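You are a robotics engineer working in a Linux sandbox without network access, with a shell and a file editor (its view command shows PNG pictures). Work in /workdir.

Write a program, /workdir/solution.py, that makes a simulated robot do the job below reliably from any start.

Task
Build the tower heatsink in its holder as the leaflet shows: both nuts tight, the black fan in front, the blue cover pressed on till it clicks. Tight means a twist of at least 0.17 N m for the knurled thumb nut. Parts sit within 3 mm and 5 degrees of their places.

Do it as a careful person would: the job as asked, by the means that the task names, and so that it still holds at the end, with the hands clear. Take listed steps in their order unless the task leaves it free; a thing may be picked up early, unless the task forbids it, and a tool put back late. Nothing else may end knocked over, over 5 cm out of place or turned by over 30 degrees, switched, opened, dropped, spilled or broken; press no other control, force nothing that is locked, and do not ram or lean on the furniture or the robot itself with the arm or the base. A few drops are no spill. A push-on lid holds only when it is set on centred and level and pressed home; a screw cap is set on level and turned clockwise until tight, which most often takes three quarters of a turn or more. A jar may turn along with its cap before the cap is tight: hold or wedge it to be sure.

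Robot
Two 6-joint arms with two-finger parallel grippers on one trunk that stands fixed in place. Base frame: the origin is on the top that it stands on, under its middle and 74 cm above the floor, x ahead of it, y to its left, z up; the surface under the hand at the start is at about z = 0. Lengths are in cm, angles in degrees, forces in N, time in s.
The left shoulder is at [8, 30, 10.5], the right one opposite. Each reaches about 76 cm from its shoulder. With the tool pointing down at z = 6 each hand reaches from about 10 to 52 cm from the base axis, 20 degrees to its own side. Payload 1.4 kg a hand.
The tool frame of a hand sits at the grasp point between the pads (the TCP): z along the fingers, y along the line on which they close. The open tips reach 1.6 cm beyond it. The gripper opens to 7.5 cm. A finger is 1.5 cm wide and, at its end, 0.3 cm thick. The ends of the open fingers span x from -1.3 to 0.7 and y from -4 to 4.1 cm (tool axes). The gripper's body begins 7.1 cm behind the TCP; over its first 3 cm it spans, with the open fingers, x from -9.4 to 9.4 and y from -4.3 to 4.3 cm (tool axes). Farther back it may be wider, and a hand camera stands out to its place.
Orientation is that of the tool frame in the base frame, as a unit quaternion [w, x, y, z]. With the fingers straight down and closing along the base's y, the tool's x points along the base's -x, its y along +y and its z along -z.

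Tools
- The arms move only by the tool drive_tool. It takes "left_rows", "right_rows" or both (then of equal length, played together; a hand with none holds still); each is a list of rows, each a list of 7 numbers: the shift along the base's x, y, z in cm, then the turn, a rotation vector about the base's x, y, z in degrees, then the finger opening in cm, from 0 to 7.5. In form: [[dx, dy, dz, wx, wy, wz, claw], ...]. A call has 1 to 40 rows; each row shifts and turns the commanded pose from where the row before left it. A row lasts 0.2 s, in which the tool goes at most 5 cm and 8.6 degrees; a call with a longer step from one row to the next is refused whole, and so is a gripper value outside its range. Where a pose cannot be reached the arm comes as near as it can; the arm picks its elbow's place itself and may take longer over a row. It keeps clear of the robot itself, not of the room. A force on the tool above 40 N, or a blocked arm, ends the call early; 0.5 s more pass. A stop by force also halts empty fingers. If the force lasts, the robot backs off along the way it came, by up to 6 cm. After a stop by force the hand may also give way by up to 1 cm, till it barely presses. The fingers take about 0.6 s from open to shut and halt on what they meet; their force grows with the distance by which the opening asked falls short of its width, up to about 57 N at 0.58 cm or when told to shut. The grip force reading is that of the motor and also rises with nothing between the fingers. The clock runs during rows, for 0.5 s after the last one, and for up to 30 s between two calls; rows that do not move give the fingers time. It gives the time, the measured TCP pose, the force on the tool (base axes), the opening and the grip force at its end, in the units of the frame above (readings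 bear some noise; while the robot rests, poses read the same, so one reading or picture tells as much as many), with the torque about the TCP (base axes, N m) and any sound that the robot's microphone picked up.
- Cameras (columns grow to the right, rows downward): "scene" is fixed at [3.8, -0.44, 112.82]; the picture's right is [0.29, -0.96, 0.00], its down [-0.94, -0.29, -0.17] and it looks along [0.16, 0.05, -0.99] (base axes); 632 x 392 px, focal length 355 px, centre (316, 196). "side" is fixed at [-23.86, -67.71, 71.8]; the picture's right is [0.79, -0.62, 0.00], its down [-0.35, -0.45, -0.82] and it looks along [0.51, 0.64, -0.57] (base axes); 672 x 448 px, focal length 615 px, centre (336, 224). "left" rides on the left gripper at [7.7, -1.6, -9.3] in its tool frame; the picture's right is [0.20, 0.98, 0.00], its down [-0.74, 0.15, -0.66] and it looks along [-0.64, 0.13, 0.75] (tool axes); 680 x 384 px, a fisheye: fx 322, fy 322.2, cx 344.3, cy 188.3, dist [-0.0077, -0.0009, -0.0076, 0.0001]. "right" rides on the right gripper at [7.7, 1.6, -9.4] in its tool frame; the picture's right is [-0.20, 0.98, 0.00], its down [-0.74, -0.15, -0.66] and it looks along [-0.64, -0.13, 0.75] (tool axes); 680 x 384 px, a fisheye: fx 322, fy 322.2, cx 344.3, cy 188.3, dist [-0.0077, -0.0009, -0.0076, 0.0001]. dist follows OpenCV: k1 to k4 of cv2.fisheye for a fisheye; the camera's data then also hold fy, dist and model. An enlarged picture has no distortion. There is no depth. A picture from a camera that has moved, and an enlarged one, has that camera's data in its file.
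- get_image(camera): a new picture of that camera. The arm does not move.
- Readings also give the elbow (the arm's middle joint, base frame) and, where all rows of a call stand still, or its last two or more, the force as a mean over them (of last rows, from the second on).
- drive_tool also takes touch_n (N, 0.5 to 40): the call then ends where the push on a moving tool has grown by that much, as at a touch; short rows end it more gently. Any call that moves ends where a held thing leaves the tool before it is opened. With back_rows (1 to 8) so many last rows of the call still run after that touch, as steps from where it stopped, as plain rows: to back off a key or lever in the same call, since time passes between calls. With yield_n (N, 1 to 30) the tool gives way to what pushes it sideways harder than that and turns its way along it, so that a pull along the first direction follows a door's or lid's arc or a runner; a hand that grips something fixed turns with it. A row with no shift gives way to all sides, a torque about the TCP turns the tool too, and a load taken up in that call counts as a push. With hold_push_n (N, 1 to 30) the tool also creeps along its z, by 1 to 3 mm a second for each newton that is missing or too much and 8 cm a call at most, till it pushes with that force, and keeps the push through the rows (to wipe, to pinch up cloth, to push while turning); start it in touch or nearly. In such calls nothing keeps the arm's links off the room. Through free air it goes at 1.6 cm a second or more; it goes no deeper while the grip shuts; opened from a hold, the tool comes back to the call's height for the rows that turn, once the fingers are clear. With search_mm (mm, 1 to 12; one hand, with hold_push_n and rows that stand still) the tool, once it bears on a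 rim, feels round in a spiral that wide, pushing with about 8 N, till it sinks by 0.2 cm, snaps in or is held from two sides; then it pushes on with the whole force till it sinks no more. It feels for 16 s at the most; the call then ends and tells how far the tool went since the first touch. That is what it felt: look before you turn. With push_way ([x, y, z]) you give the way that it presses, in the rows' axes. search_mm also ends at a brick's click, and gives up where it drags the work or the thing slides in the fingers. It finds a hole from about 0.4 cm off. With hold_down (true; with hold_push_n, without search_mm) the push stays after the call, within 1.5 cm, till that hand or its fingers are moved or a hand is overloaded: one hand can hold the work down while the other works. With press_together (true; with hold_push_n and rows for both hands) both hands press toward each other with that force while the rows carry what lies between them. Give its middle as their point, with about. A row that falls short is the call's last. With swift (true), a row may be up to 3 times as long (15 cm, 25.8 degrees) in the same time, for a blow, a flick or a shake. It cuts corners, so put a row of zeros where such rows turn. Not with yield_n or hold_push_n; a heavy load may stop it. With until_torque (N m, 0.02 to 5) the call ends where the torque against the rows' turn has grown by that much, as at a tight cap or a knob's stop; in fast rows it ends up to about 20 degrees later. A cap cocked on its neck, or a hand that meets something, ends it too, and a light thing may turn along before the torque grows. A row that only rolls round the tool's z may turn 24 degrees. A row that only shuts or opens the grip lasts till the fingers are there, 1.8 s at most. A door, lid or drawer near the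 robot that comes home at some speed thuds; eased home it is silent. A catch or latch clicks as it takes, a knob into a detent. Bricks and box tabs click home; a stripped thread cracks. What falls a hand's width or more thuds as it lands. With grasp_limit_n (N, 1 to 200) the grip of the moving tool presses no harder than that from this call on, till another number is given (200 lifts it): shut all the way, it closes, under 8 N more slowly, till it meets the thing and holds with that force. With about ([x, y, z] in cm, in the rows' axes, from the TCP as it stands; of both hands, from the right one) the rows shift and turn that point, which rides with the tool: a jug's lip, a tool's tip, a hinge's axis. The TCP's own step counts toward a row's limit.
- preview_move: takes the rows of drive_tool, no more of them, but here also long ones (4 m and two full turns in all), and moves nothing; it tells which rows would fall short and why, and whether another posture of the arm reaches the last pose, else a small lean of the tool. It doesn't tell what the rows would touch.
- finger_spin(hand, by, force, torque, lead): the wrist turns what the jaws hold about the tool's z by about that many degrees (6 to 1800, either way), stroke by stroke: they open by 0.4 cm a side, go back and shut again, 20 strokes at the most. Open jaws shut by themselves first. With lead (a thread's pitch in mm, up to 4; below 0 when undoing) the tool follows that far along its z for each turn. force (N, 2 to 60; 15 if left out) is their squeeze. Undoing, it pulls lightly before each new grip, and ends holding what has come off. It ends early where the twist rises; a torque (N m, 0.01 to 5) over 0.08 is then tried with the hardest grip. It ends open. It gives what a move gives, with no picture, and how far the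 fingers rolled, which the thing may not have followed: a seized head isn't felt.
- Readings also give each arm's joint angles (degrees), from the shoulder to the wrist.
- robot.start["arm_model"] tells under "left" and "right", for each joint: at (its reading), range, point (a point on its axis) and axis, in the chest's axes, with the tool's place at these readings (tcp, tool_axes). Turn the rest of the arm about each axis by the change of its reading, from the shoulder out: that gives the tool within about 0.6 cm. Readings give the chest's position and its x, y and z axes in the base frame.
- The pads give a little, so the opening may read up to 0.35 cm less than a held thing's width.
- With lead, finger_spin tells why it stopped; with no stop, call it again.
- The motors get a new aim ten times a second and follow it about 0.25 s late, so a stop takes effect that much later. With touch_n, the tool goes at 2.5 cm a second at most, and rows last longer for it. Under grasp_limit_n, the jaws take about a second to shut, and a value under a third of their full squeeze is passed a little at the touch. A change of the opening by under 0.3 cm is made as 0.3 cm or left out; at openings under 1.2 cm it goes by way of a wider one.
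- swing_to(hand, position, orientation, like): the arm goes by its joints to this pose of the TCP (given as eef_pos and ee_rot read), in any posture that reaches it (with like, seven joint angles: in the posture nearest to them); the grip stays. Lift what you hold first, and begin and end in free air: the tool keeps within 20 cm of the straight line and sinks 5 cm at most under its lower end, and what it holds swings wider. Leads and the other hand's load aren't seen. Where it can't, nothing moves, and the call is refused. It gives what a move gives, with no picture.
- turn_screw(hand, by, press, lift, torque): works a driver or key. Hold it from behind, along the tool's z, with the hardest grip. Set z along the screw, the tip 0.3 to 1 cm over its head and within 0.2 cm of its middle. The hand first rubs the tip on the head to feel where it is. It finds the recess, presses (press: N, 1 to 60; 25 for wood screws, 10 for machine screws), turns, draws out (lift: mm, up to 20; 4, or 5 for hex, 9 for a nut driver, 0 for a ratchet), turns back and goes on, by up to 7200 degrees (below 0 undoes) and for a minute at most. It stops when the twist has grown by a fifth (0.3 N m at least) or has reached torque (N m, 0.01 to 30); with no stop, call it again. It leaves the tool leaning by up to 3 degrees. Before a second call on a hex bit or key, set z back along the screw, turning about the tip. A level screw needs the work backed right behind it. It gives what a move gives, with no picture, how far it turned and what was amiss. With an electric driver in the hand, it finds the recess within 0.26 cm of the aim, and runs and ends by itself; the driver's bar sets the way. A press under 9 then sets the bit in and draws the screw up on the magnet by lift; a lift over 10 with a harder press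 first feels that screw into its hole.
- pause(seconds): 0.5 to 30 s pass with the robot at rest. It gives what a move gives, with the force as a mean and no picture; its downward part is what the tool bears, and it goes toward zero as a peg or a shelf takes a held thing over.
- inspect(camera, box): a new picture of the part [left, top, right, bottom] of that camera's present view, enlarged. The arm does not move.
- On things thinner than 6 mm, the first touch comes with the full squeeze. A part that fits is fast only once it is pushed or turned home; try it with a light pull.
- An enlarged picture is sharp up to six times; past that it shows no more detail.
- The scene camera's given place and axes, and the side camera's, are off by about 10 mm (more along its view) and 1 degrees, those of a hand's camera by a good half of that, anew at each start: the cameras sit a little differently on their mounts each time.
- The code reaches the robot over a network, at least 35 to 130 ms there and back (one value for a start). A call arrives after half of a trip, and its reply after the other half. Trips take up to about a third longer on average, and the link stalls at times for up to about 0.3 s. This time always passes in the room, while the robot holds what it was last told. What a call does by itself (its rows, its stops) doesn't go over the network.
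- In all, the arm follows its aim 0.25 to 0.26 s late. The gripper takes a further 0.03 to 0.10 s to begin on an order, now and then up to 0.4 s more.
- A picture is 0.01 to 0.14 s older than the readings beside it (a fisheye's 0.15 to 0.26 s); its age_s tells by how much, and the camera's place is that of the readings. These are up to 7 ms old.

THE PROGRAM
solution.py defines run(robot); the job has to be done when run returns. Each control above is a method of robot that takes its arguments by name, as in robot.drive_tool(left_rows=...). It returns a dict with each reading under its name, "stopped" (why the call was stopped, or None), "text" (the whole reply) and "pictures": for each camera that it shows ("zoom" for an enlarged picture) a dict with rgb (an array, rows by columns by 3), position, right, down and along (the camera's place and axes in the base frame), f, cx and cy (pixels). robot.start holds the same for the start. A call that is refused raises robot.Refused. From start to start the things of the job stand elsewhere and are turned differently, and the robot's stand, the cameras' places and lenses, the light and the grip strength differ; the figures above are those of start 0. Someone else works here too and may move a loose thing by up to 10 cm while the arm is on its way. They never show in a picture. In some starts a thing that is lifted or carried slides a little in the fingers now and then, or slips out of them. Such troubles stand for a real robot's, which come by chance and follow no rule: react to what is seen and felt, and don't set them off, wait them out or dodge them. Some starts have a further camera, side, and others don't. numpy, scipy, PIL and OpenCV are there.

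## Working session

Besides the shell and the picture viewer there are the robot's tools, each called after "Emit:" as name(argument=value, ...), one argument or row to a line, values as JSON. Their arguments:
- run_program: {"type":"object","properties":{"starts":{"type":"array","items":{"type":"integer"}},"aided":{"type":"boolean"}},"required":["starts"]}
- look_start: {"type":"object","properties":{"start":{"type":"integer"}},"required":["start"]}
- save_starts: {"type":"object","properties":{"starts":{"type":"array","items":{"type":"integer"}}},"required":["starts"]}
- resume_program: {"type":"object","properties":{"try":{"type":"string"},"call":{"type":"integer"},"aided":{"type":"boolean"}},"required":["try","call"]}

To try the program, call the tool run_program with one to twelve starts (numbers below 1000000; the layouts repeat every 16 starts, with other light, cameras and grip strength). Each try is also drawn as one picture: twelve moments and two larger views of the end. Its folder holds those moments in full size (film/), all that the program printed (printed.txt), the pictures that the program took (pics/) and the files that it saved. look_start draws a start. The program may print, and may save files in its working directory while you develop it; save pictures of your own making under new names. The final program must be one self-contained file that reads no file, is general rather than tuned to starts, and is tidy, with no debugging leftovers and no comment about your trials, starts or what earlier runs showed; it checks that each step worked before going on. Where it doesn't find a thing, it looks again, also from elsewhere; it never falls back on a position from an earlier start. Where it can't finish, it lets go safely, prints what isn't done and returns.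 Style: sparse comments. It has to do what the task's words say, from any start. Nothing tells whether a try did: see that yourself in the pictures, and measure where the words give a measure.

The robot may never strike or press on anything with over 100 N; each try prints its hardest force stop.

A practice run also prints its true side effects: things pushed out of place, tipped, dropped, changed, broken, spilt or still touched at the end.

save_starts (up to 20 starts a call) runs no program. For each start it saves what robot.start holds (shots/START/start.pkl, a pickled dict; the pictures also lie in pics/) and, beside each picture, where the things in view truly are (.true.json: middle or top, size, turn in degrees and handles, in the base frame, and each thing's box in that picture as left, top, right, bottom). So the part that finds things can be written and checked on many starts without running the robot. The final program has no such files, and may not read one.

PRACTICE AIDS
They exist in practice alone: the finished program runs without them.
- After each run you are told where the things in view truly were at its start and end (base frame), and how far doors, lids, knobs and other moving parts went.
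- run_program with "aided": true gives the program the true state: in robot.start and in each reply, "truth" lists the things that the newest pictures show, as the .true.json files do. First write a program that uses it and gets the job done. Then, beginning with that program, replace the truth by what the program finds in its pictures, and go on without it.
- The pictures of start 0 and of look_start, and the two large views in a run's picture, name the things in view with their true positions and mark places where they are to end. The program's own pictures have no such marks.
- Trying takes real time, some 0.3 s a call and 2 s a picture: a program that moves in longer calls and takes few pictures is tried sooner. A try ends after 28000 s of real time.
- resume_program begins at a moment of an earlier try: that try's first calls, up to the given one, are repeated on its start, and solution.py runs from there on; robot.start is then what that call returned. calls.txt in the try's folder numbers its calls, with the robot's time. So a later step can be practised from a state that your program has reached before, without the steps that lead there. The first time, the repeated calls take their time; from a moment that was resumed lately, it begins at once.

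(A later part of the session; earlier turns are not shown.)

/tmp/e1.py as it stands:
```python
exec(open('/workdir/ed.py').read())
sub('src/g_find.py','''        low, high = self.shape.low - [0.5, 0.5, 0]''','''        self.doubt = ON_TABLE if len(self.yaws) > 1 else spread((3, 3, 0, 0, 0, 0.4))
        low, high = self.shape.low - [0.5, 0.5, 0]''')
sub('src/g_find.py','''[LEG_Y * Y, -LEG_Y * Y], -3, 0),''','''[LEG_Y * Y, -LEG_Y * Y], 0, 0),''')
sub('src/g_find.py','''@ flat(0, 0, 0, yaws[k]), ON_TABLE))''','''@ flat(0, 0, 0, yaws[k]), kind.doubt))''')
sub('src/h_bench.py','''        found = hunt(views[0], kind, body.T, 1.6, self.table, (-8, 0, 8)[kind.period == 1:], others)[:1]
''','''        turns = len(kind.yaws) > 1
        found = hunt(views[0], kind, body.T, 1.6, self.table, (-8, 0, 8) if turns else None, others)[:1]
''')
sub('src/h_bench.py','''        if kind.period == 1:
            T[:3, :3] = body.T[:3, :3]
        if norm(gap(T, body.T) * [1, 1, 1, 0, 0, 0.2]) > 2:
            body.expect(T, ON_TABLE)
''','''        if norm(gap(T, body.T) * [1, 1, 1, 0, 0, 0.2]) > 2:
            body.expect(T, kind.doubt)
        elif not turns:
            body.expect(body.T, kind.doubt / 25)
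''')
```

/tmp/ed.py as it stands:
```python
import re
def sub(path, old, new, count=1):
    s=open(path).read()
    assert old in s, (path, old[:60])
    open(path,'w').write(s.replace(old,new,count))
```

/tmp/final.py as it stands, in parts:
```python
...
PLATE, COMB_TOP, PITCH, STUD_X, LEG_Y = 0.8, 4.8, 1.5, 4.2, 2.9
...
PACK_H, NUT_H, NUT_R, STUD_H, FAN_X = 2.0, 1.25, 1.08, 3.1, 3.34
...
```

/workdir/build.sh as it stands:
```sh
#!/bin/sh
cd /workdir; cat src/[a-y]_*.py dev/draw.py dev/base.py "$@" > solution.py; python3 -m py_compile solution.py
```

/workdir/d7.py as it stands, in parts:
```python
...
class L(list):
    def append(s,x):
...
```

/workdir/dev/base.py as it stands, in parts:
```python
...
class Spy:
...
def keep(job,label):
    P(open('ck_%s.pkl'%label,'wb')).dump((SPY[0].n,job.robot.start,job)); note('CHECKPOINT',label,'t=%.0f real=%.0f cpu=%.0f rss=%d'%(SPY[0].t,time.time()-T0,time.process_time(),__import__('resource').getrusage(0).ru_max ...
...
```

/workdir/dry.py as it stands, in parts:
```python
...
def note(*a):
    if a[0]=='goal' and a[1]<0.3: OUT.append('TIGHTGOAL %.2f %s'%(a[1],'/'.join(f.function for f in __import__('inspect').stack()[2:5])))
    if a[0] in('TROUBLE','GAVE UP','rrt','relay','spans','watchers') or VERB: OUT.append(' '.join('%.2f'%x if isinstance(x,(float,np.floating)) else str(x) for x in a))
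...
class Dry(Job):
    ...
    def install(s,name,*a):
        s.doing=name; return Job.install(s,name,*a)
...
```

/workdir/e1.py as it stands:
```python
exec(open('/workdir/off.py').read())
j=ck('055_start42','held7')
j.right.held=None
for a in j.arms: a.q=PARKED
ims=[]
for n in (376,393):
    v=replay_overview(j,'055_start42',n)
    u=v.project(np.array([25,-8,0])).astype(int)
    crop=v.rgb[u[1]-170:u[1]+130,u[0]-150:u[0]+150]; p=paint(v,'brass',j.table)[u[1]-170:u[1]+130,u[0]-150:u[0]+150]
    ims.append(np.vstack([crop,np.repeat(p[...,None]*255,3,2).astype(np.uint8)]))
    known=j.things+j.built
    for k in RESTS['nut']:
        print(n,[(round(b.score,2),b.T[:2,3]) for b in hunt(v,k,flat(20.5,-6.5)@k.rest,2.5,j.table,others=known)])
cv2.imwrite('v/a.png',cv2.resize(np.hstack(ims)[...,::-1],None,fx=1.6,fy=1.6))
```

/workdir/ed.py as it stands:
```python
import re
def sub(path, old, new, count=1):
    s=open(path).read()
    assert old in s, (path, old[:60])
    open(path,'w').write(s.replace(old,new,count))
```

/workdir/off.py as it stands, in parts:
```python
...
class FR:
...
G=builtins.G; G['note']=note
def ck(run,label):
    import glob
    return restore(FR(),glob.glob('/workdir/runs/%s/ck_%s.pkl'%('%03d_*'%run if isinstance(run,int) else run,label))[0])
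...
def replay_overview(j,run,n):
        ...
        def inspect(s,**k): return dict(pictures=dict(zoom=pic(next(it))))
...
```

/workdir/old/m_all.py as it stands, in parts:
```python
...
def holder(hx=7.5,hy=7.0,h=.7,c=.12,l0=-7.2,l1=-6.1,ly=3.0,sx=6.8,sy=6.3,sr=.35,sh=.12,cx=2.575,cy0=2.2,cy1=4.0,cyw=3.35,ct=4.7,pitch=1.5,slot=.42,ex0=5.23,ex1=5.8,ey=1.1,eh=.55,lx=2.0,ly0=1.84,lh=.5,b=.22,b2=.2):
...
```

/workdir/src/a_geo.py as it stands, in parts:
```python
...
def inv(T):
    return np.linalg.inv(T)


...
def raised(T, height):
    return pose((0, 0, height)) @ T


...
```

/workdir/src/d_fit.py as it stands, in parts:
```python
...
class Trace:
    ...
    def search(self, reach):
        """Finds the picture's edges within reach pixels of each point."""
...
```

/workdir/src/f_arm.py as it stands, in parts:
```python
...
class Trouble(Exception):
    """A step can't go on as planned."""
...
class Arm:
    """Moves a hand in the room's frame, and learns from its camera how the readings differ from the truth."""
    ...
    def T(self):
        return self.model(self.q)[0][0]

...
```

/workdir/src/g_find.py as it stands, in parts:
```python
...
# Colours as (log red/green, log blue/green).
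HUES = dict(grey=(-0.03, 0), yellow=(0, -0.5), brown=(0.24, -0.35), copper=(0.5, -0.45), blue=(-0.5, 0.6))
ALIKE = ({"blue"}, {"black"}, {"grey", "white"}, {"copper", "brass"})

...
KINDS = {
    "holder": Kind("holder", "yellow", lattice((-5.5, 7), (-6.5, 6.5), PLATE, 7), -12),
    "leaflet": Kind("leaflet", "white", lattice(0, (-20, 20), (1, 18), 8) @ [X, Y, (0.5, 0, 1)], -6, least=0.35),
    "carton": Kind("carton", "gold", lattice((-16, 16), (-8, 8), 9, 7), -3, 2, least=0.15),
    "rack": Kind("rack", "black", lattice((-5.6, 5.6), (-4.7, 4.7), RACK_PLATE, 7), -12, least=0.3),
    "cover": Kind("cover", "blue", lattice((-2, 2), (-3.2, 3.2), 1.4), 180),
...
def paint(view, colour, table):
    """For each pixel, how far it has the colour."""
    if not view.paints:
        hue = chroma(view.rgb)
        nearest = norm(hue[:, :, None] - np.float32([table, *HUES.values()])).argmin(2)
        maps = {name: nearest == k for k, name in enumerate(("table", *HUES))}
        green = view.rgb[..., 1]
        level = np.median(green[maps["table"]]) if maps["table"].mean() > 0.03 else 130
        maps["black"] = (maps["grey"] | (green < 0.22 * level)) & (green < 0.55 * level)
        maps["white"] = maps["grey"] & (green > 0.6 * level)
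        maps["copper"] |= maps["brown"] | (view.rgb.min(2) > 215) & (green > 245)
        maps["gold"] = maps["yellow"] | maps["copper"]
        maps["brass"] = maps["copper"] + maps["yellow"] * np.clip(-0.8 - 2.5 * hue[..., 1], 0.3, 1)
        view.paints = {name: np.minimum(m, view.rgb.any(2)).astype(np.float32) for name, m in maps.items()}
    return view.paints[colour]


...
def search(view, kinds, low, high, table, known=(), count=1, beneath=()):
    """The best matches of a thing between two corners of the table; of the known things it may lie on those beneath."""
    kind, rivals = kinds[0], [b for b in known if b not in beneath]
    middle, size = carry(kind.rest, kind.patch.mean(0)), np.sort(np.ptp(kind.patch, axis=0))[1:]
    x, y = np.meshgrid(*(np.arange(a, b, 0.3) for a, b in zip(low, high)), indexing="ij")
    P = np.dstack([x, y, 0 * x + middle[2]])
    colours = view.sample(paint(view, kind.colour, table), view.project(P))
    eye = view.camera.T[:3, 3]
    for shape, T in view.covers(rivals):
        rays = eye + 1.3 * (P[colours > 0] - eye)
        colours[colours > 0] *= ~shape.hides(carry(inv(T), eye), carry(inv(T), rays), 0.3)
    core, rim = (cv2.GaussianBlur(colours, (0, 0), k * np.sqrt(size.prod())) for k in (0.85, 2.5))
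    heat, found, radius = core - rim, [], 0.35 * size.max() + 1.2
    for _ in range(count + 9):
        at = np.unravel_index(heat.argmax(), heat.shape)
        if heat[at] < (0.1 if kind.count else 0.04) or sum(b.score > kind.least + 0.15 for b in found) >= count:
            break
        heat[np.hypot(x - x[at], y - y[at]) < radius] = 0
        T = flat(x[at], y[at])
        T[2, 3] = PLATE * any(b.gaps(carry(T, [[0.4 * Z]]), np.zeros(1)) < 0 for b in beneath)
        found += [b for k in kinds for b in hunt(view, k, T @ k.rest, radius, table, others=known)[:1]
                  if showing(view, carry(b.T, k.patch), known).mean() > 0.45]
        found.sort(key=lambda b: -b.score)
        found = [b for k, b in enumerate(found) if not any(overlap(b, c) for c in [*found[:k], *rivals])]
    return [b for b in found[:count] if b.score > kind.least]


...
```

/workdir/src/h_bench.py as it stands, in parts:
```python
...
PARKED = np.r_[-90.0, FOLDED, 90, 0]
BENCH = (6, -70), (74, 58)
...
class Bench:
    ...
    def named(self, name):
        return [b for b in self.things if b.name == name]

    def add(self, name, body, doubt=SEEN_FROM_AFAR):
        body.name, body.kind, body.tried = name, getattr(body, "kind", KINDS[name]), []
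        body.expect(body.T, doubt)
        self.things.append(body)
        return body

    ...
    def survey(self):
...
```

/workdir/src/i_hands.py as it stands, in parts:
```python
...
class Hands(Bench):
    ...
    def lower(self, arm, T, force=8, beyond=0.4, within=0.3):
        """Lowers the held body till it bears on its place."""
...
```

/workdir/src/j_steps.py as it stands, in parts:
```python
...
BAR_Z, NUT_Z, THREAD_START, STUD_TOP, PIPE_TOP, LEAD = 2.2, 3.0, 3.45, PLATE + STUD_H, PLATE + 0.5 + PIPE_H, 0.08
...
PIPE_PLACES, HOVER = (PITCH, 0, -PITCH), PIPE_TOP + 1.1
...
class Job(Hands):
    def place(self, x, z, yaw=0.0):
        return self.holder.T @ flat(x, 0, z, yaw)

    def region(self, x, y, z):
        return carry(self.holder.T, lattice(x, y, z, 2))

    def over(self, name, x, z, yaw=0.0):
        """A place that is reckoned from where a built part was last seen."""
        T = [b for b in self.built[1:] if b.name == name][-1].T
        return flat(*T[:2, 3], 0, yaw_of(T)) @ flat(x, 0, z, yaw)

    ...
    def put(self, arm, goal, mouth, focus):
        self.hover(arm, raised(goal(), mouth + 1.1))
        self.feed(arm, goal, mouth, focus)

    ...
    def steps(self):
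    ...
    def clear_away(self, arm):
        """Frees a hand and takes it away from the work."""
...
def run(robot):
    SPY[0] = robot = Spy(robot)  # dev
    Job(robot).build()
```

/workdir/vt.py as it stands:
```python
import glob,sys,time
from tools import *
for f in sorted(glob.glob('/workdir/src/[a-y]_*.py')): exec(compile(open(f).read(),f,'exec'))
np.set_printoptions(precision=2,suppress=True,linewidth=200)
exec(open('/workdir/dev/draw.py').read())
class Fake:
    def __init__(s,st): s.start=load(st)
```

View /workdir/v/a.png

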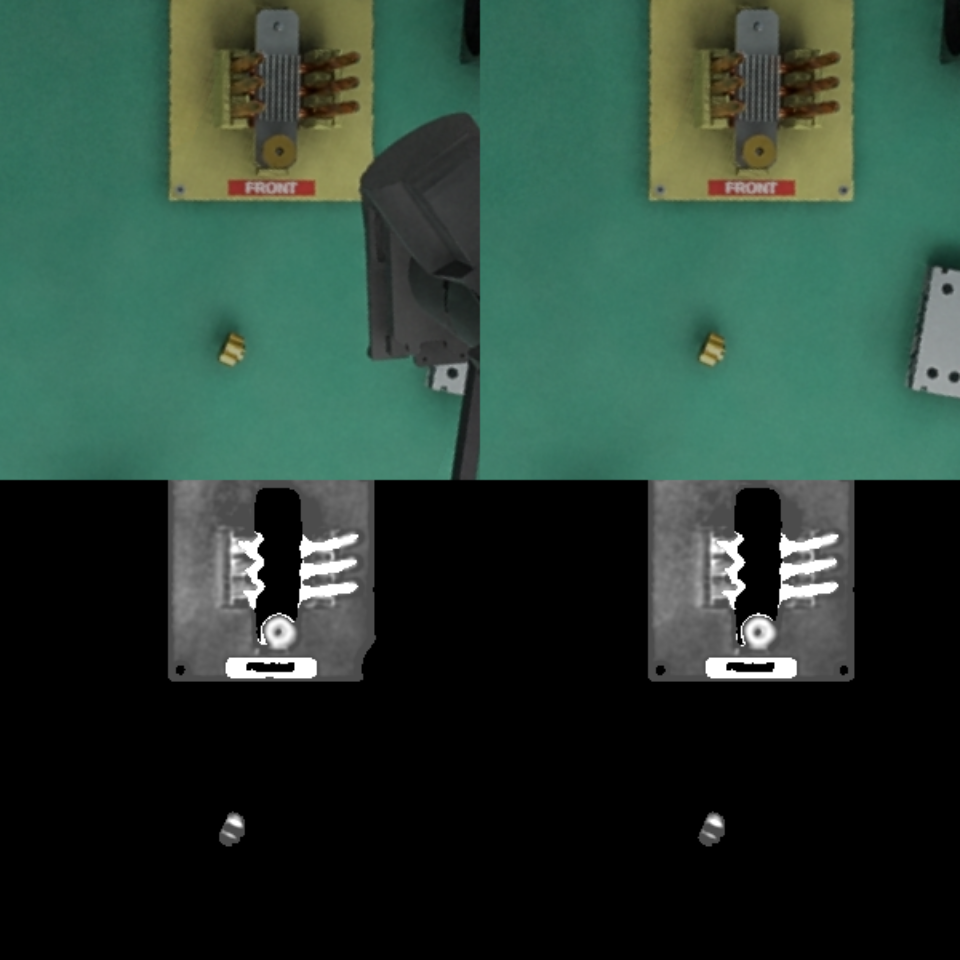

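```bash
cd /workdir; ls -la dev; cat dev/base.py
```

```text
total 60
drwxr-xr-x  2 agent agent  4096 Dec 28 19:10 .
drwxr-xr-x 12 agent agent  4096 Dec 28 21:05 ..
-rw-r--r--  1 agent agent  4315 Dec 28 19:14 base.py
-rw-r--r--  1 agent agent   855 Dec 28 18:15 draw.py
-rw-r--r--  1 agent agent  1024 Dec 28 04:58 park.py
-rw-r--r--  1 agent agent 16532 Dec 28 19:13 probe.py
-rw-r--r--  1 agent agent     0 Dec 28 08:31 t.py
-rw-r--r--  1 agent agent   331 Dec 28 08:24 t2.py
-rw-r--r--  1 agent agent   763 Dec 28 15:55 t3.py
-rw-r--r--  1 agent agent    99 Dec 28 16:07 t4.py
-rw-r--r--  1 agent agent  1072 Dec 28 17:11 t5.py

import pickle, os, time
np.set_printoptions(precision=2,suppress=True,linewidth=200)
class Spy:
    def __init__(s,r,n=0): s.r=r; s.n=n; s.start=r.start; s.Refused=r.Refused; s.truth={}; s.t=0
    def __getattr__(s,k):
        f=getattr(s.r,k)
        def g(**kw):
            s.n+=1; out=f(**kw); s.t=out.get('t',s.t)
            if out.get('truth'): s.truth=out['truth']
            if k not in('get_image','inspect','preview_move'):
                h='left' if 'left_rows' in kw or kw.get('hand')=='left' else 'right'; rows=np.array(kw.get(h+'_rows',[[0]*7]))
                extra=[l for l in out['text'].split('\n') if any(w in l.lower() for w in('short','search','slid'))]
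                if out.get('heard'): LOG.write('%d HEARD %s\n'%(s.n,out['heard'])); extra.append(out['heard'])
                if out.get('stopped') and not kw.get('touch_n') and not kw.get('until_torque'): LOG.write('%d STOP %s\n'%(s.n,out['stopped'][:150]))
                CALLS.write('%d %s t%.0f %s n%d d%s c%.2f %s -> p%s F%s M%s o%.2f g%.0f %s %s\n'%(s.n,k[:5],s.t,h[0],len(rows),rows[:,:6].sum(0),rows[-1,6],{a:b for a,b in kw.items() if 'rows' not in a} or '',np.array(out[h+'_eef_pos']),np.array(out.get(h+'_mean force',out[h+'_wrist_force'])),np.array(out[h+'_ft_torque']),out[h+'_opening'],out[h+'_finger_force'],out['stopped'] or '',extra or '')); CALLS.flush()
            return out
        return g
CALLS=open('moves.txt','w'); LOG=open('log.txt','w'); SPY=[None]; T0=time.time()
def note(*a):
    line=' '.join('%.2f'%x if isinstance(x,(float,np.floating)) else str(x) for x in a)
    LOG.write('%d %s\n'%(SPY[0].n,line)); LOG.flush(); CALLS.write('# '+line+'\n')
def snap(label,views,bodies,others=()):
    os.makedirs('dbg',exist_ok=True)
    if DUMP: pickle.dump(dict(views=[(dict(v.picture,rgb=cv2.imencode('.jpg',v.rgb,[1,96,cv2.IMWRITE_JPEG_SAMPLING_FACTOR,cv2.IMWRITE_JPEG_SAMPLING_FACTOR_444])[1]),[(nm(s),T) for s,T in v.screens]) for v in views],cam=views[0].camera.T,prior=views[0].camera.prior,doubt=views[0].camera.doubt,bodies=[(nm(b.shape),b.T) for b in bodies],others=[(nm(b.shape),b.T) for b in others],truth=SPY[0].truth),open('dbg/%04d_%s.pkl'%(SPY[0].n,label),'wb'))
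    ims=[overlay(v,bodies,1,others) for v in views]; h=max(i.shape[0] for i in ims)
    cv2.imwrite('dbg/%04d_%s.jpg'%(SPY[0].n,label),np.hstack([np.pad(i,((0,h-i.shape[0]),(0,0),(0,0))) for i in ims])[...,::-1])
class P(pickle.Pickler):
    def persistent_id(s,o):
        if isinstance(o,Spy): return 'robot'
        for k,v in SHAPES.items():
            if o is v: return k
    def reducer_override(s,o):
        if isinstance(o,type) and o.__name__ in globals() and globals()[o.__name__] is o and o.__module__==P.__module__: return (eval,('__import__("builtins").G["%s"]'%o.__name__,))
        return NotImplemented
class U(pickle.Unpickler):
    def persistent_load(s,k): return SPY[0] if k=='robot' else SHAPES[k]
import builtins; builtins.G=globals()
def keep(job,label):
    P(open('ck_%s.pkl'%label,'wb')).dump((SPY[0].n,job.robot.start,job)); note('CHECKPOINT',label,'t=%.0f real=%.0f cpu=%.0f rss=%d'%(SPY[0].t,time.time()-T0,time.process_time(),__import__('resource').getrusage(0).ru_maxrss/1e3))
def restore(robot,path):
    SPY[0]=Spy(robot); n,start,job=U(open(path,'rb')).load(); SPY[0].n=n; SPY[0].start=start; return job
TRUE={'base':'copper base','pipe':'heat pipe','bar':'clamp bar','nut':'thumb nut','pack':'fin pack','cover':'top cover','black fan':'fan','white fan':'fan'}
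def truly(job,body):
    """true centre/yaw/tilt of the nearest such thing, and my estimate, both from the holder"""
    tr=SPY[0].truth
    if not tr or body is None: return ''
    if isinstance(tr,dict): tr=tr.get('things',tr)
    h=job.holder.T; H=np.array([32,-5.5,0] if h[0,3]<34.7 else [37,-10.5,0])
    T=next((a.T@a.grip for a in job.arms if a.held is body),body.T); T=inv(h)@T
    c=carry(T,(body.shape.low+body.shape.high)/2)
    ts=[t for t in tr if TRUE[body.name] in t['name']]
    if not ts: return 'unseen'
    t=min(ts,key=lambda t:norm(t['centre']-H-c))
    return 'TRUE %s yaw %s tilt %s | mine %s %.1f %.1f'%(t['centre']-H,t['yaw'],t['tilt'],c,wrap(yaw_of(T)-90,180),tilt_of(T))
DUMP=True
def nm(s): return next((k for k,v in SHAPES.items() if v is s),None) or round(2*(s.lines[:,1].max(initial=0)-FINGER[-1,4]),1)
```

```bash
cd /workdir; for r in runs/0[2-5]*; do grep -H -E "^[0-9]+ +(TROUBLE the .* slipped)" $r/log.txt 2>/dev/null | sed 's/runs.//; s/.log.txt:/ /; s/TROUBLE the//; s/slipped out.*//' | tr '\n' ';'; done | cut -c1-3000; echo; for r in runs/04[3579]* runs/05[012]*; do echo $r $(tail -12 $r/solution.py | head -3 | tr '\n' ' ' | cut -c1-100); done
```

```text
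037_start2 152  pipe ;037_start4 138  pipe ;040_start3 641  white fan ;040_start4 599  pack ;040_start4 642  pack ;040_start7 433  pack ;041_start8 239  nut ;042_start15 659  white fan ;042_start4 698  pack ;042_start4 870  cover ;044_start17 610  pack ;044_start17 685  white fan ;044_start17 812  black fan ;044_start18 563  pack ;044_start18 710  black fan ;044_start22 491  pack ;044_start22 553  pack ;044_start23 600  white fan ;044_start23 635  white fan ;046_start20 623  white fan ;046_start22 497  pack ;048_start32 539  pack ;053_start34 218  nut ;054_start34 632  black fan ;055_start42 327  nut ;055_start47 349  nut ;

runs/043_start0 def rd(r): a.take_in(r); return a.read.copy() def cam():
runs/045_start22 while n<150: T=np.array([tool_at((rng.uniform(-2,30),sg*rng.uniform(-15,55),rng.
runs/047_start19 def run(robot): s = robot.start print(s['text'])
runs/049_start0 if room<3 or headroom(T,op)<0: continue if not(-1.5<cl(q,0,op)<5): continue
runs/050_start0 if room<3 or headroom(T,op)<0: continue if not(-1.5<cl(q,0,op)<5): continue
runs/051_start0 if room<3 or headroom(T,op)<0: continue if not(-1.5<cl(q,0,op)<5): continue
runs/052_start0 import re,collections SPY[0] = robot = Spy(robot) j=Job(robot); a=j.right; j.stand_back(
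```

```bash
cd /workdir; cat dev/t3.py; echo ------; cat dev/t5.py; echo -----; for r in runs/040_start3 runs/037_start2 runs/036* runs/038* runs/039*; do echo $r; tail -22 $r/solution.py | grep -n -i "drop\|slip" | head -3; done 2>/dev/null | head -30
```

```text
def run(robot):
    SPY[0]=robot=Spy(robot); j=Job(robot); a=j.left; m0=a.told_mount
    def rd(r):
        a.take_in(r); return a.read.copy()
    def cam():
        r=robot.get_image(camera='left'); return View(r['pictures']['left']).told@inv(m0), r
    a.line(tool_at([30,20,14],-60,25),2)
    rng=np.random.default_rng(0)
    for k in range(10):
        d=np.r_[rng.normal(size=3)*[.3,.3,.5],0,0,0]*(k%3>0)
        A=rd(robot.drive_tool(left_rows=[[*d,7.5 if k%2 else 5]]+[[0]*6+[7.5 if k%2 else 5]]*2))
        B,r=cam(); C=rd(robot.pause(seconds=0.5)); D,_=cam(); E=rd(robot.pause(seconds=3)); F,_=cam()
        print(k,np.round(norm(d),1),*[np.round(gap(x,A)[:3],2) for x in (B,C,D,E,F)],np.round(gap(B,A)[3:],2))
    print(list(r.keys()), r['text'][:300])
------
def run(robot):
    import re
    SPY[0]=Spy(robot); j=Job(robot); j.walls=[]; out=[]; rng=np.random.default_rng(1)
    for a in j.arms:
        sg=1 if a.side=='left' else -1; n=0
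        while n<150:
            T=np.array([tool_at((rng.uniform(-2,30),sg*rng.uniform(-15,55),rng.uniform(1,25)),rng.uniform(-180,180),rng.uniform(-40,55)) for _ in range(200)])
            q,room=a.solve(T); c=a.clearance(q,other=False)
            for g in q[(room>5)&(c<0)][:10]:
                mid=np.r_[g[0],25,80,60,90,g[5]]
                Q=np.linspace(mid,g,200); c=a.clearance(Q,other=False); k=max(np.argmax(c<2.99)-25,0)
                Q=np.vstack([a.q,np.linspace(a.q,mid,6)[1:],np.linspace(mid,Q[k],4)[1:],np.linspace(Q[k],g,33)[1:]])
                F=a.chain.forward(Q)[0]; rows=np.c_[gap(F[1:],F[:-1]),np.full(40,7.5)]
                try: t=robot.preview_move(**{a.side+'_rows':rows.tolist()})['text']
                except robot.Refused as e: t='refused '+str(e)
                out.append((a.side,Q,t)); n+=1
    pickle.dump((robot.start,out),open('self.pkl','wb'))
-----
runs/040_start3
runs/037_start2
runs/036_start10
runs/036_start14
runs/036_start8
runs/036_start9
runs/038_start1
runs/039_start0
runs/039_start1
runs/039_start2
runs/039_start4
runs/039_start5
runs/039_start6
```

```bash
cd /workdir; cat > e2.py <<'E'
exec(open('/workdir/off.py').read())
import json
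class Rob: Refused=KeyError
def sv(run):
    j=ck(run,'step00'); j.things=[]; j.built=[]; j.walls=[j.top]; j.scene_fix=np.eye(4)
    for a in j.arms: a.q=PARKED
    n=int(sorted(glob.glob('/workdir/runs/%s/pics/*_scene.png'%run))[1].split('/')[-1][:3])
    v=replay_overview(j,run,n); j.overview=lambda:v; out=[]
    G['note']=lambda *a: out.append(a)
    j.survey(); s=[x for a in out if a[0]=='survey' for x in a[1:]]
    print(run[3:],len(s),' '.join(x.replace(' 0.','.') for x in s if x.split()[0] in('holder','rack','base','nut')),flush=True)
for r in sys.argv[1:]: sv(os.path.basename(r))
E
export OMP_NUM_THREADS=1 OPENBLAS_NUM_THREADS=1; time (python3 e2.py runs/054* runs/053*[19] > /tmp/a0.txt 2>&1 & python3 e2.py runs/055* runs/053*[357] > /tmp/b0.txt 2>&1; wait); cat /tmp/a0.txt /tmp/b0.txt
```

```text
_start34 15 holder.75 rack 1.38 base.67 nut.80 nut.80
_start35 16 holder.71 rack 1.54 base.67 nut.84 nut.83
_start36 16 holder.65 rack 1.59 base.72 nut.85 nut.85
_start37 16 holder.70 rack 1.52 base.72 nut.87 nut.87
_start38 16 holder.78 rack 1.12 base.77 nut.86 nut.85
_start40 16 holder.60 rack 1.60 base.68 nut.83 nut.81
_start31 16 holder.73 rack 1.64 base.74 nut.85 nut.82
_start39 16 holder.71 rack 1.58 base.72 nut.82 nut.80
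_start41 16 holder.75 rack 1.63 base.70 nut.80 nut.79
_start42 16 holder.71 rack 1.61 base.70 nut.84 nut.81
_start43 16 holder.72 rack 1.28 base.69 nut.83 nut.82
_start44 16 holder.66 rack 1.07 base.70 nut.81 nut.80
_start46 16 holder.72 rack 1.57 base.76 nut.83 nut.78
_start47 16 holder.77 rack 1.39 base.77 nut.87 nut.83
_start27 16 holder.74 rack 1.66 base.76 nut.78 nut.76
_start33 16 holder.65 rack 1.42 base.73 nut.75 nut.73
_start45 16 holder.76 rack 1.60 base.73 nut.80 nut.79
real	2m9.880s
user	3m44.063s
sys	0m2.146s
```

```bash
cd /workdir; python3 - <<'E'
exec(open('/workdir/ed.py').read())
sub('src/g_find.py',"""HUES = dict(grey=(-0.03, 0), yellow=(0, -0.5), brown=(0.24, -0.35), copper=(0.5, -0.45), blue=(-0.5, 0.6))
""","""HUES = dict(grey=(-0.03, 0), yellow=(0, -0.5), brown=(0.24, -0.35), copper=(0.5, -0.45), red=(1, 0.05),
            blue=(-0.5, 0.6))
""")
sub('src/g_find.py',"""        maps["brass"] = maps["copper"] + maps["yellow"] * np.clip(-0.8 - 2.5 * hue[..., 1], 0.3, 1)
""","""        # Brass that glints is as pale as the holder, but it makes only a small spot.
        spot = 1.3 - 5 * cv2.blur(maps["yellow"].astype(np.float32), (101, 101))
        maps["brass"] = maps["copper"] + maps["yellow"] * np.clip(np.maximum(-0.8 - 2.5 * hue[..., 1], spot), 0.3, 1)
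""")
E
python3 e1.py; export OMP_NUM_THREADS=1 OPENBLAS_NUM_THREADS=1; (python3 e2.py runs/054* runs/053*[19] > /tmp/a1.txt 2>&1 & python3 e2.py runs/055* runs/053*[357] > /tmp/b1.txt 2>&1; wait); cat /tmp/a1.txt /tmp/b1.txt
```

```text
376 [(np.float64(0.52), array([19.95, -7.09]))]
376 [(np.float64(0.63), array([20.19, -6.68])), (np.float64(0.62), array([19.72, -7.98])), (np.float64(0.61), array([20.22, -6.71])), (np.float64(0.61), array([19.54, -7.99]))]
376 [(np.float64(0.56), array([19.7 , -7.41])), (np.float64(0.56), array([19.7 , -7.41])), (np.float64(0.56), array([19.7 , -7.41])), (np.float64(0.55), array([19.7 , -7.41]))]
393 [(np.float64(0.53), array([19.77, -7.48]))]
393 [(np.float64(0.63), array([19.58, -8.01])), (np.float64(0.62), array([20.18, -6.69])), (np.float64(0.62), array([19.53, -7.96])), (np.float64(0.62), array([20.22, -6.7 ]))]
393 [(np.float64(0.57), array([19.7 , -7.41])), (np.float64(0.56), array([19.7, -7.4])), (np.float64(0.56), array([19.7 , -7.41])), (np.float64(0.56), array([19.7, -7.4]))]
_start34 15 holder.75 rack 1.38 base.67 nut.88 nut.85
_start35 16 holder.71 rack 1.54 base.67 nut.87 nut.83
_start36 16 holder.65 rack 1.59 base.72 nut.88 nut.86
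_start37 16 holder.70 rack 1.52 base.72 nut.90 nut.89
_start38 16 holder.78 rack 1.12 base.77 nut.90 nut.89
_start40 16 holder.60 rack 1.60 base.68 nut.88 nut.81
_start31 16 holder.73 rack 1.64 base.74 nut.92 nut.86
_start39 16 holder.71 rack 1.58 base.72 nut.88 nut.87
_start41 16 holder.75 rack 1.63 base.70 nut.86 nut.82
_start42 16 holder.71 rack 1.61 base.70 nut.88 nut.86
_start43 16 holder.72 rack 1.28 base.69 nut.89 nut.87
_start44 15 holder.66 rack 1.07 base.70 nut.90
_start46 16 holder.72 rack 1.57 base.76 nut.92 nut.90
_start47 16 holder.77 rack 1.39 base.77 nut.92 nut.88
_start27 16 holder.74 rack 1.66 base.76 nut.87 nut.87
_start33 16 holder.65 rack 1.42 base.73 nut.88 nut.88
_start45 16 holder.76 rack 1.60 base.73 nut.90 nut.89
```

View /workdir/v/a.png

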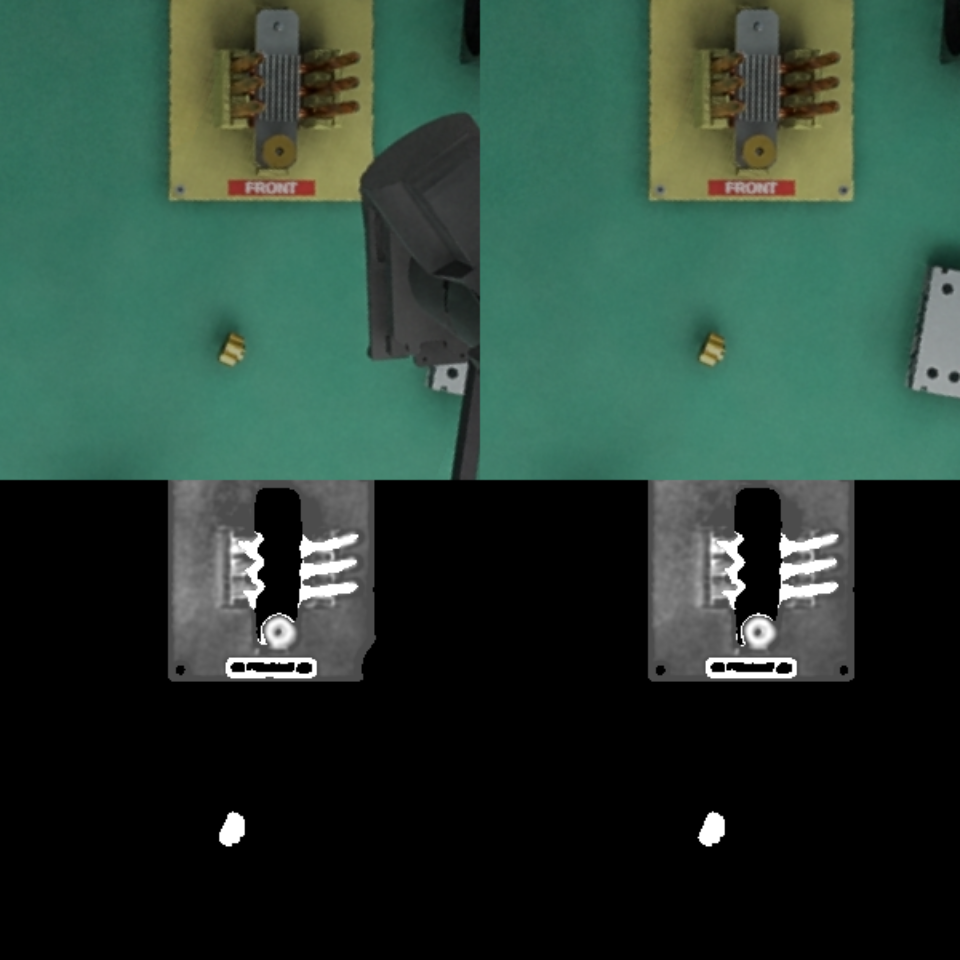

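```bash
cd /workdir; cat > e3.py <<'E'
exec(open('/workdir/off.py').read())
run='055_start44'
j=ck(run,'step00'); 
for a in j.arms: a.q=PARKED
v=replay_overview(j,run,7)
p=paint(v,'brass',j.table)
known=[b for b in j.things+j.built if b.name in('holder','rack','leaflet','carton','cover','base')]
print([(round(b.score,2),b.T[:2,3]) for b in search(v,[KINDS['nut']],*BENCH,j.table,known,2)])
im=np.vstack([v.rgb,np.repeat(p[...,None]*255,3,2).astype(np.uint8)])
cv2.imwrite('v/a.png',cv2.resize(im[...,::-1],None,fx=.6,fy=.6,interpolation=cv2.INTER_AREA))
E
python3 e3.py
```

```text
[(np.float64(0.91), array([29.52,  4.39])), (np.float64(0.91), array([33.71, 11.38]))]
```

View /workdir/v/a.png

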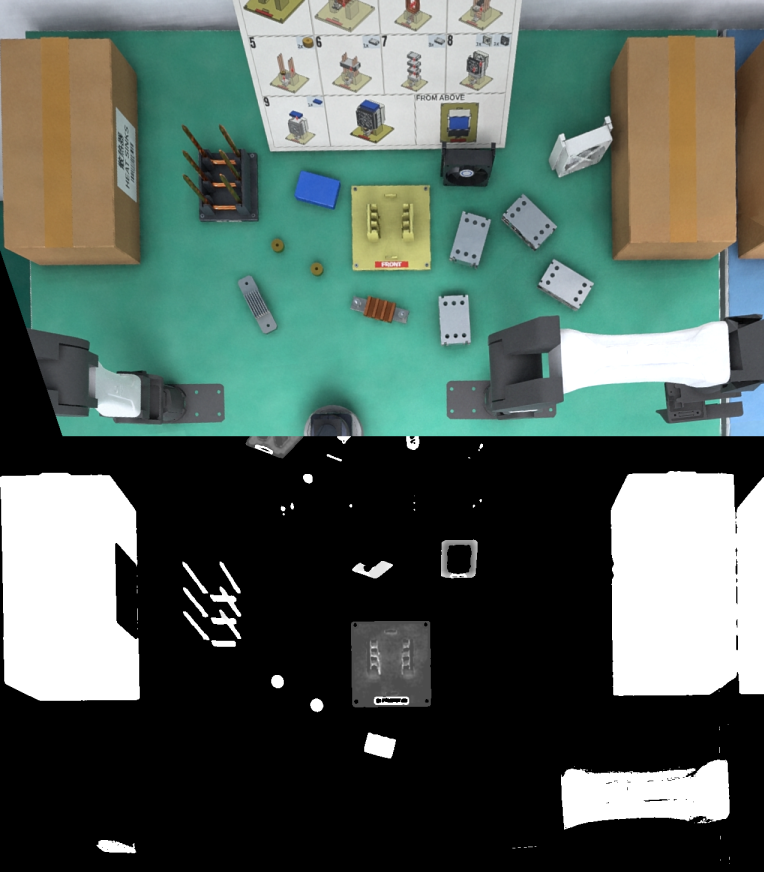

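```bash
cd /workdir; cat > e3.py <<'E'
exec(open('/workdir/off.py').read())
run='055_start44'
j=ck(run,'step00'); j.things=[]; j.built=[]; j.walls=[j.top]; j.scene_fix=np.eye(4)
for a in j.arms: a.q=PARKED
v=replay_overview(j,run,7); j.overview=lambda:v
h0=hunt
def hunt(view,kind,T,*a,**k):
    r=h0(view,kind,T,*a,**k)
    if kind is KINDS['nut']: print(T[:2,3],[round(b.score,2) for b in r[:1]])
    return r
j.survey()
E
python3 e3.py
```

```text
[72.  55.1] [np.float64(0.25)]
[72.  51.2] [np.float64(0.28)]
[45.  27.8] [np.float64(0.25)]
[50.7 29. ] [np.float64(0.16)]
[55.5 29.3] [np.float64(0.19)]
[55.5 22.7] [np.float64(0.18)]
[72.  53.3] [np.float64(0.28)]
[53.4 21.5] [np.float64(0.15)]
[53.1 27.5] [np.float64(0.16)]
[46.8 29.3] []
[35.1 12.8] [np.float64(0.9)]
survey holder 0.66 leaflet 0.70 carton 0.48 carton 0.70 rack 1.07 cover 0.87 base 0.70 nut 0.90 pack 0.83 pack 0.83 pack 0.82 pack 0.82 bar 0.78 black fan 0.67 white fan 0.71
```

```bash
cd /workdir; python3 - <<'E'
exec(open('/workdir/ed.py').read())
sub('src/g_find.py',"for _ in range(count + 9):","for _ in range(count + 16):")
sub('src/g_find.py',"""        maps["gold"] =""","""        maps["copper"] &= cv2.blur(maps["red"].astype(np.float32), (7, 7)) < 0.1
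        maps["gold"] =""")
E
cat > dev/drop.py <<'E'

DROP=dict(left=None,done=set(),rng=None,names=None)
_drive=Arm.drive; _take=Hands.take
def take(s,arm,body,grasp):
    ok=_take(s,arm,body,grasp); DROP['left']=None
    if ok and id(body) not in DROP['done'] and DROP['rng'].random()<DROP['names'].get(body.name,0):
        DROP['left']=int(DROP['rng'].uniform(5,42)); note('will drop',body.name,DROP['left'])
    return ok
def drive(s,steps,claws=None,**o):
    import inspect
    k=DROP['left']
    if not s.held or k is None: return _drive(s,steps,claws,**o)
    if any(f.function in('align','lower','watch','hook','feed','let_go') for f in inspect.stack()[1:9]): DROP['left']=None; return _drive(s,steps,claws,**o)
    if k>=len(steps): DROP['left']-=len(steps); return _drive(s,steps,claws,**o)
    DROP['left']=None; DROP['done'].add(id(s.held))
    w=min(s.opening+.7,7.5); st=np.vstack([steps[:k+1],np.zeros((3,6))]); _drive(s,st,np.r_[np.zeros(k),[w]*4])
    note('TROUBLE test drop',s.held.name); _drive(s,np.zeros((4,6)),0); s.aim=s.q
    raise Trouble('test drop: still held')
Arm.drive=drive; Hands.take=take
def set_nut(s,arm,T):
    x,(low,high)=(inv(s.holder.T)@T)[0,3],arm.grasp.span
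    start=lambda:s.over("bar",x,THREAD_START,high-4)
    s.put(arm,start,STUD_TOP-THREAD_START,s.region((x-1.5,x+1.5),(-1.5,1.5),(3,5.5))); s.lower(arm,start(),beyond=.1)
_seated=Hands.seated
def seated(s,arm,body,T): return _seated(s,arm,body,raised(T,.45) if body.name=='nut' else T)
Job.set_nut=set_nut; Hands.seated=seated
def run(robot):
    SPY[0]=robot=Spy(robot); DROP['rng']=np.random.default_rng(int(robot.start['pictures']['scene']['rgb'].sum())+SEED); DROP['names']=NAMES
    j=Job(robot); steps=list(j.steps()); packs=0
    for k,(name,step) in enumerate(steps):
        if 'packs' in name:
            z=COMB_TOP+packs*PACK_H; step=lambda:j.install("pack",j.right,j.set_pack,j.place(0,z),HOVER-z)
        elif k>7 and packs<4 or k==len(steps)-1: break
        try: step(); packs+='packs' in name
        except (Lost,Trouble,robot.Refused) as reason:
            print('FAILED',name,reason); note('GAVE UP',name,reason)
            if k<6: break
            for arm in j.arms[::-1]: j.clear_away(arm)
            if 'nut' in name or 'pack' in name:
                for b in j.named('nut' if 'nut' in name else 'pack'):
                    if b.tried or id(b) in DROP['done']: b.name='leaflet'
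        keep(j,'step%02d'%k)
SEED=0
NAMES={'base':.5,'bar':.6,'pipe':.15,'nut':1,'pack':.6,'black fan':.8,'white fan':.8,'cover':1}
E
./build.sh dev/drop.py; python3 e1.py | cut -c1-100
```

```text
376 [(np.float64(0.52), array([19.95, -7.09]))]
376 [(np.float64(0.63), array([20.19, -6.68])), (np.float64(0.62), array([19.72, -7.98])), (np.float
376 [(np.float64(0.56), array([19.7 , -7.41])), (np.float64(0.56), array([19.7 , -7.41])), (np.float
393 [(np.float64(0.53), array([19.77, -7.48]))]
393 [(np.float64(0.63), array([19.58, -8.01])), (np.float64(0.62), array([20.18, -6.69])), (np.float
393 [(np.float64(0.57), array([19.7 , -7.41])), (np.float64(0.56), array([19.7, -7.4])), (np.float64
```

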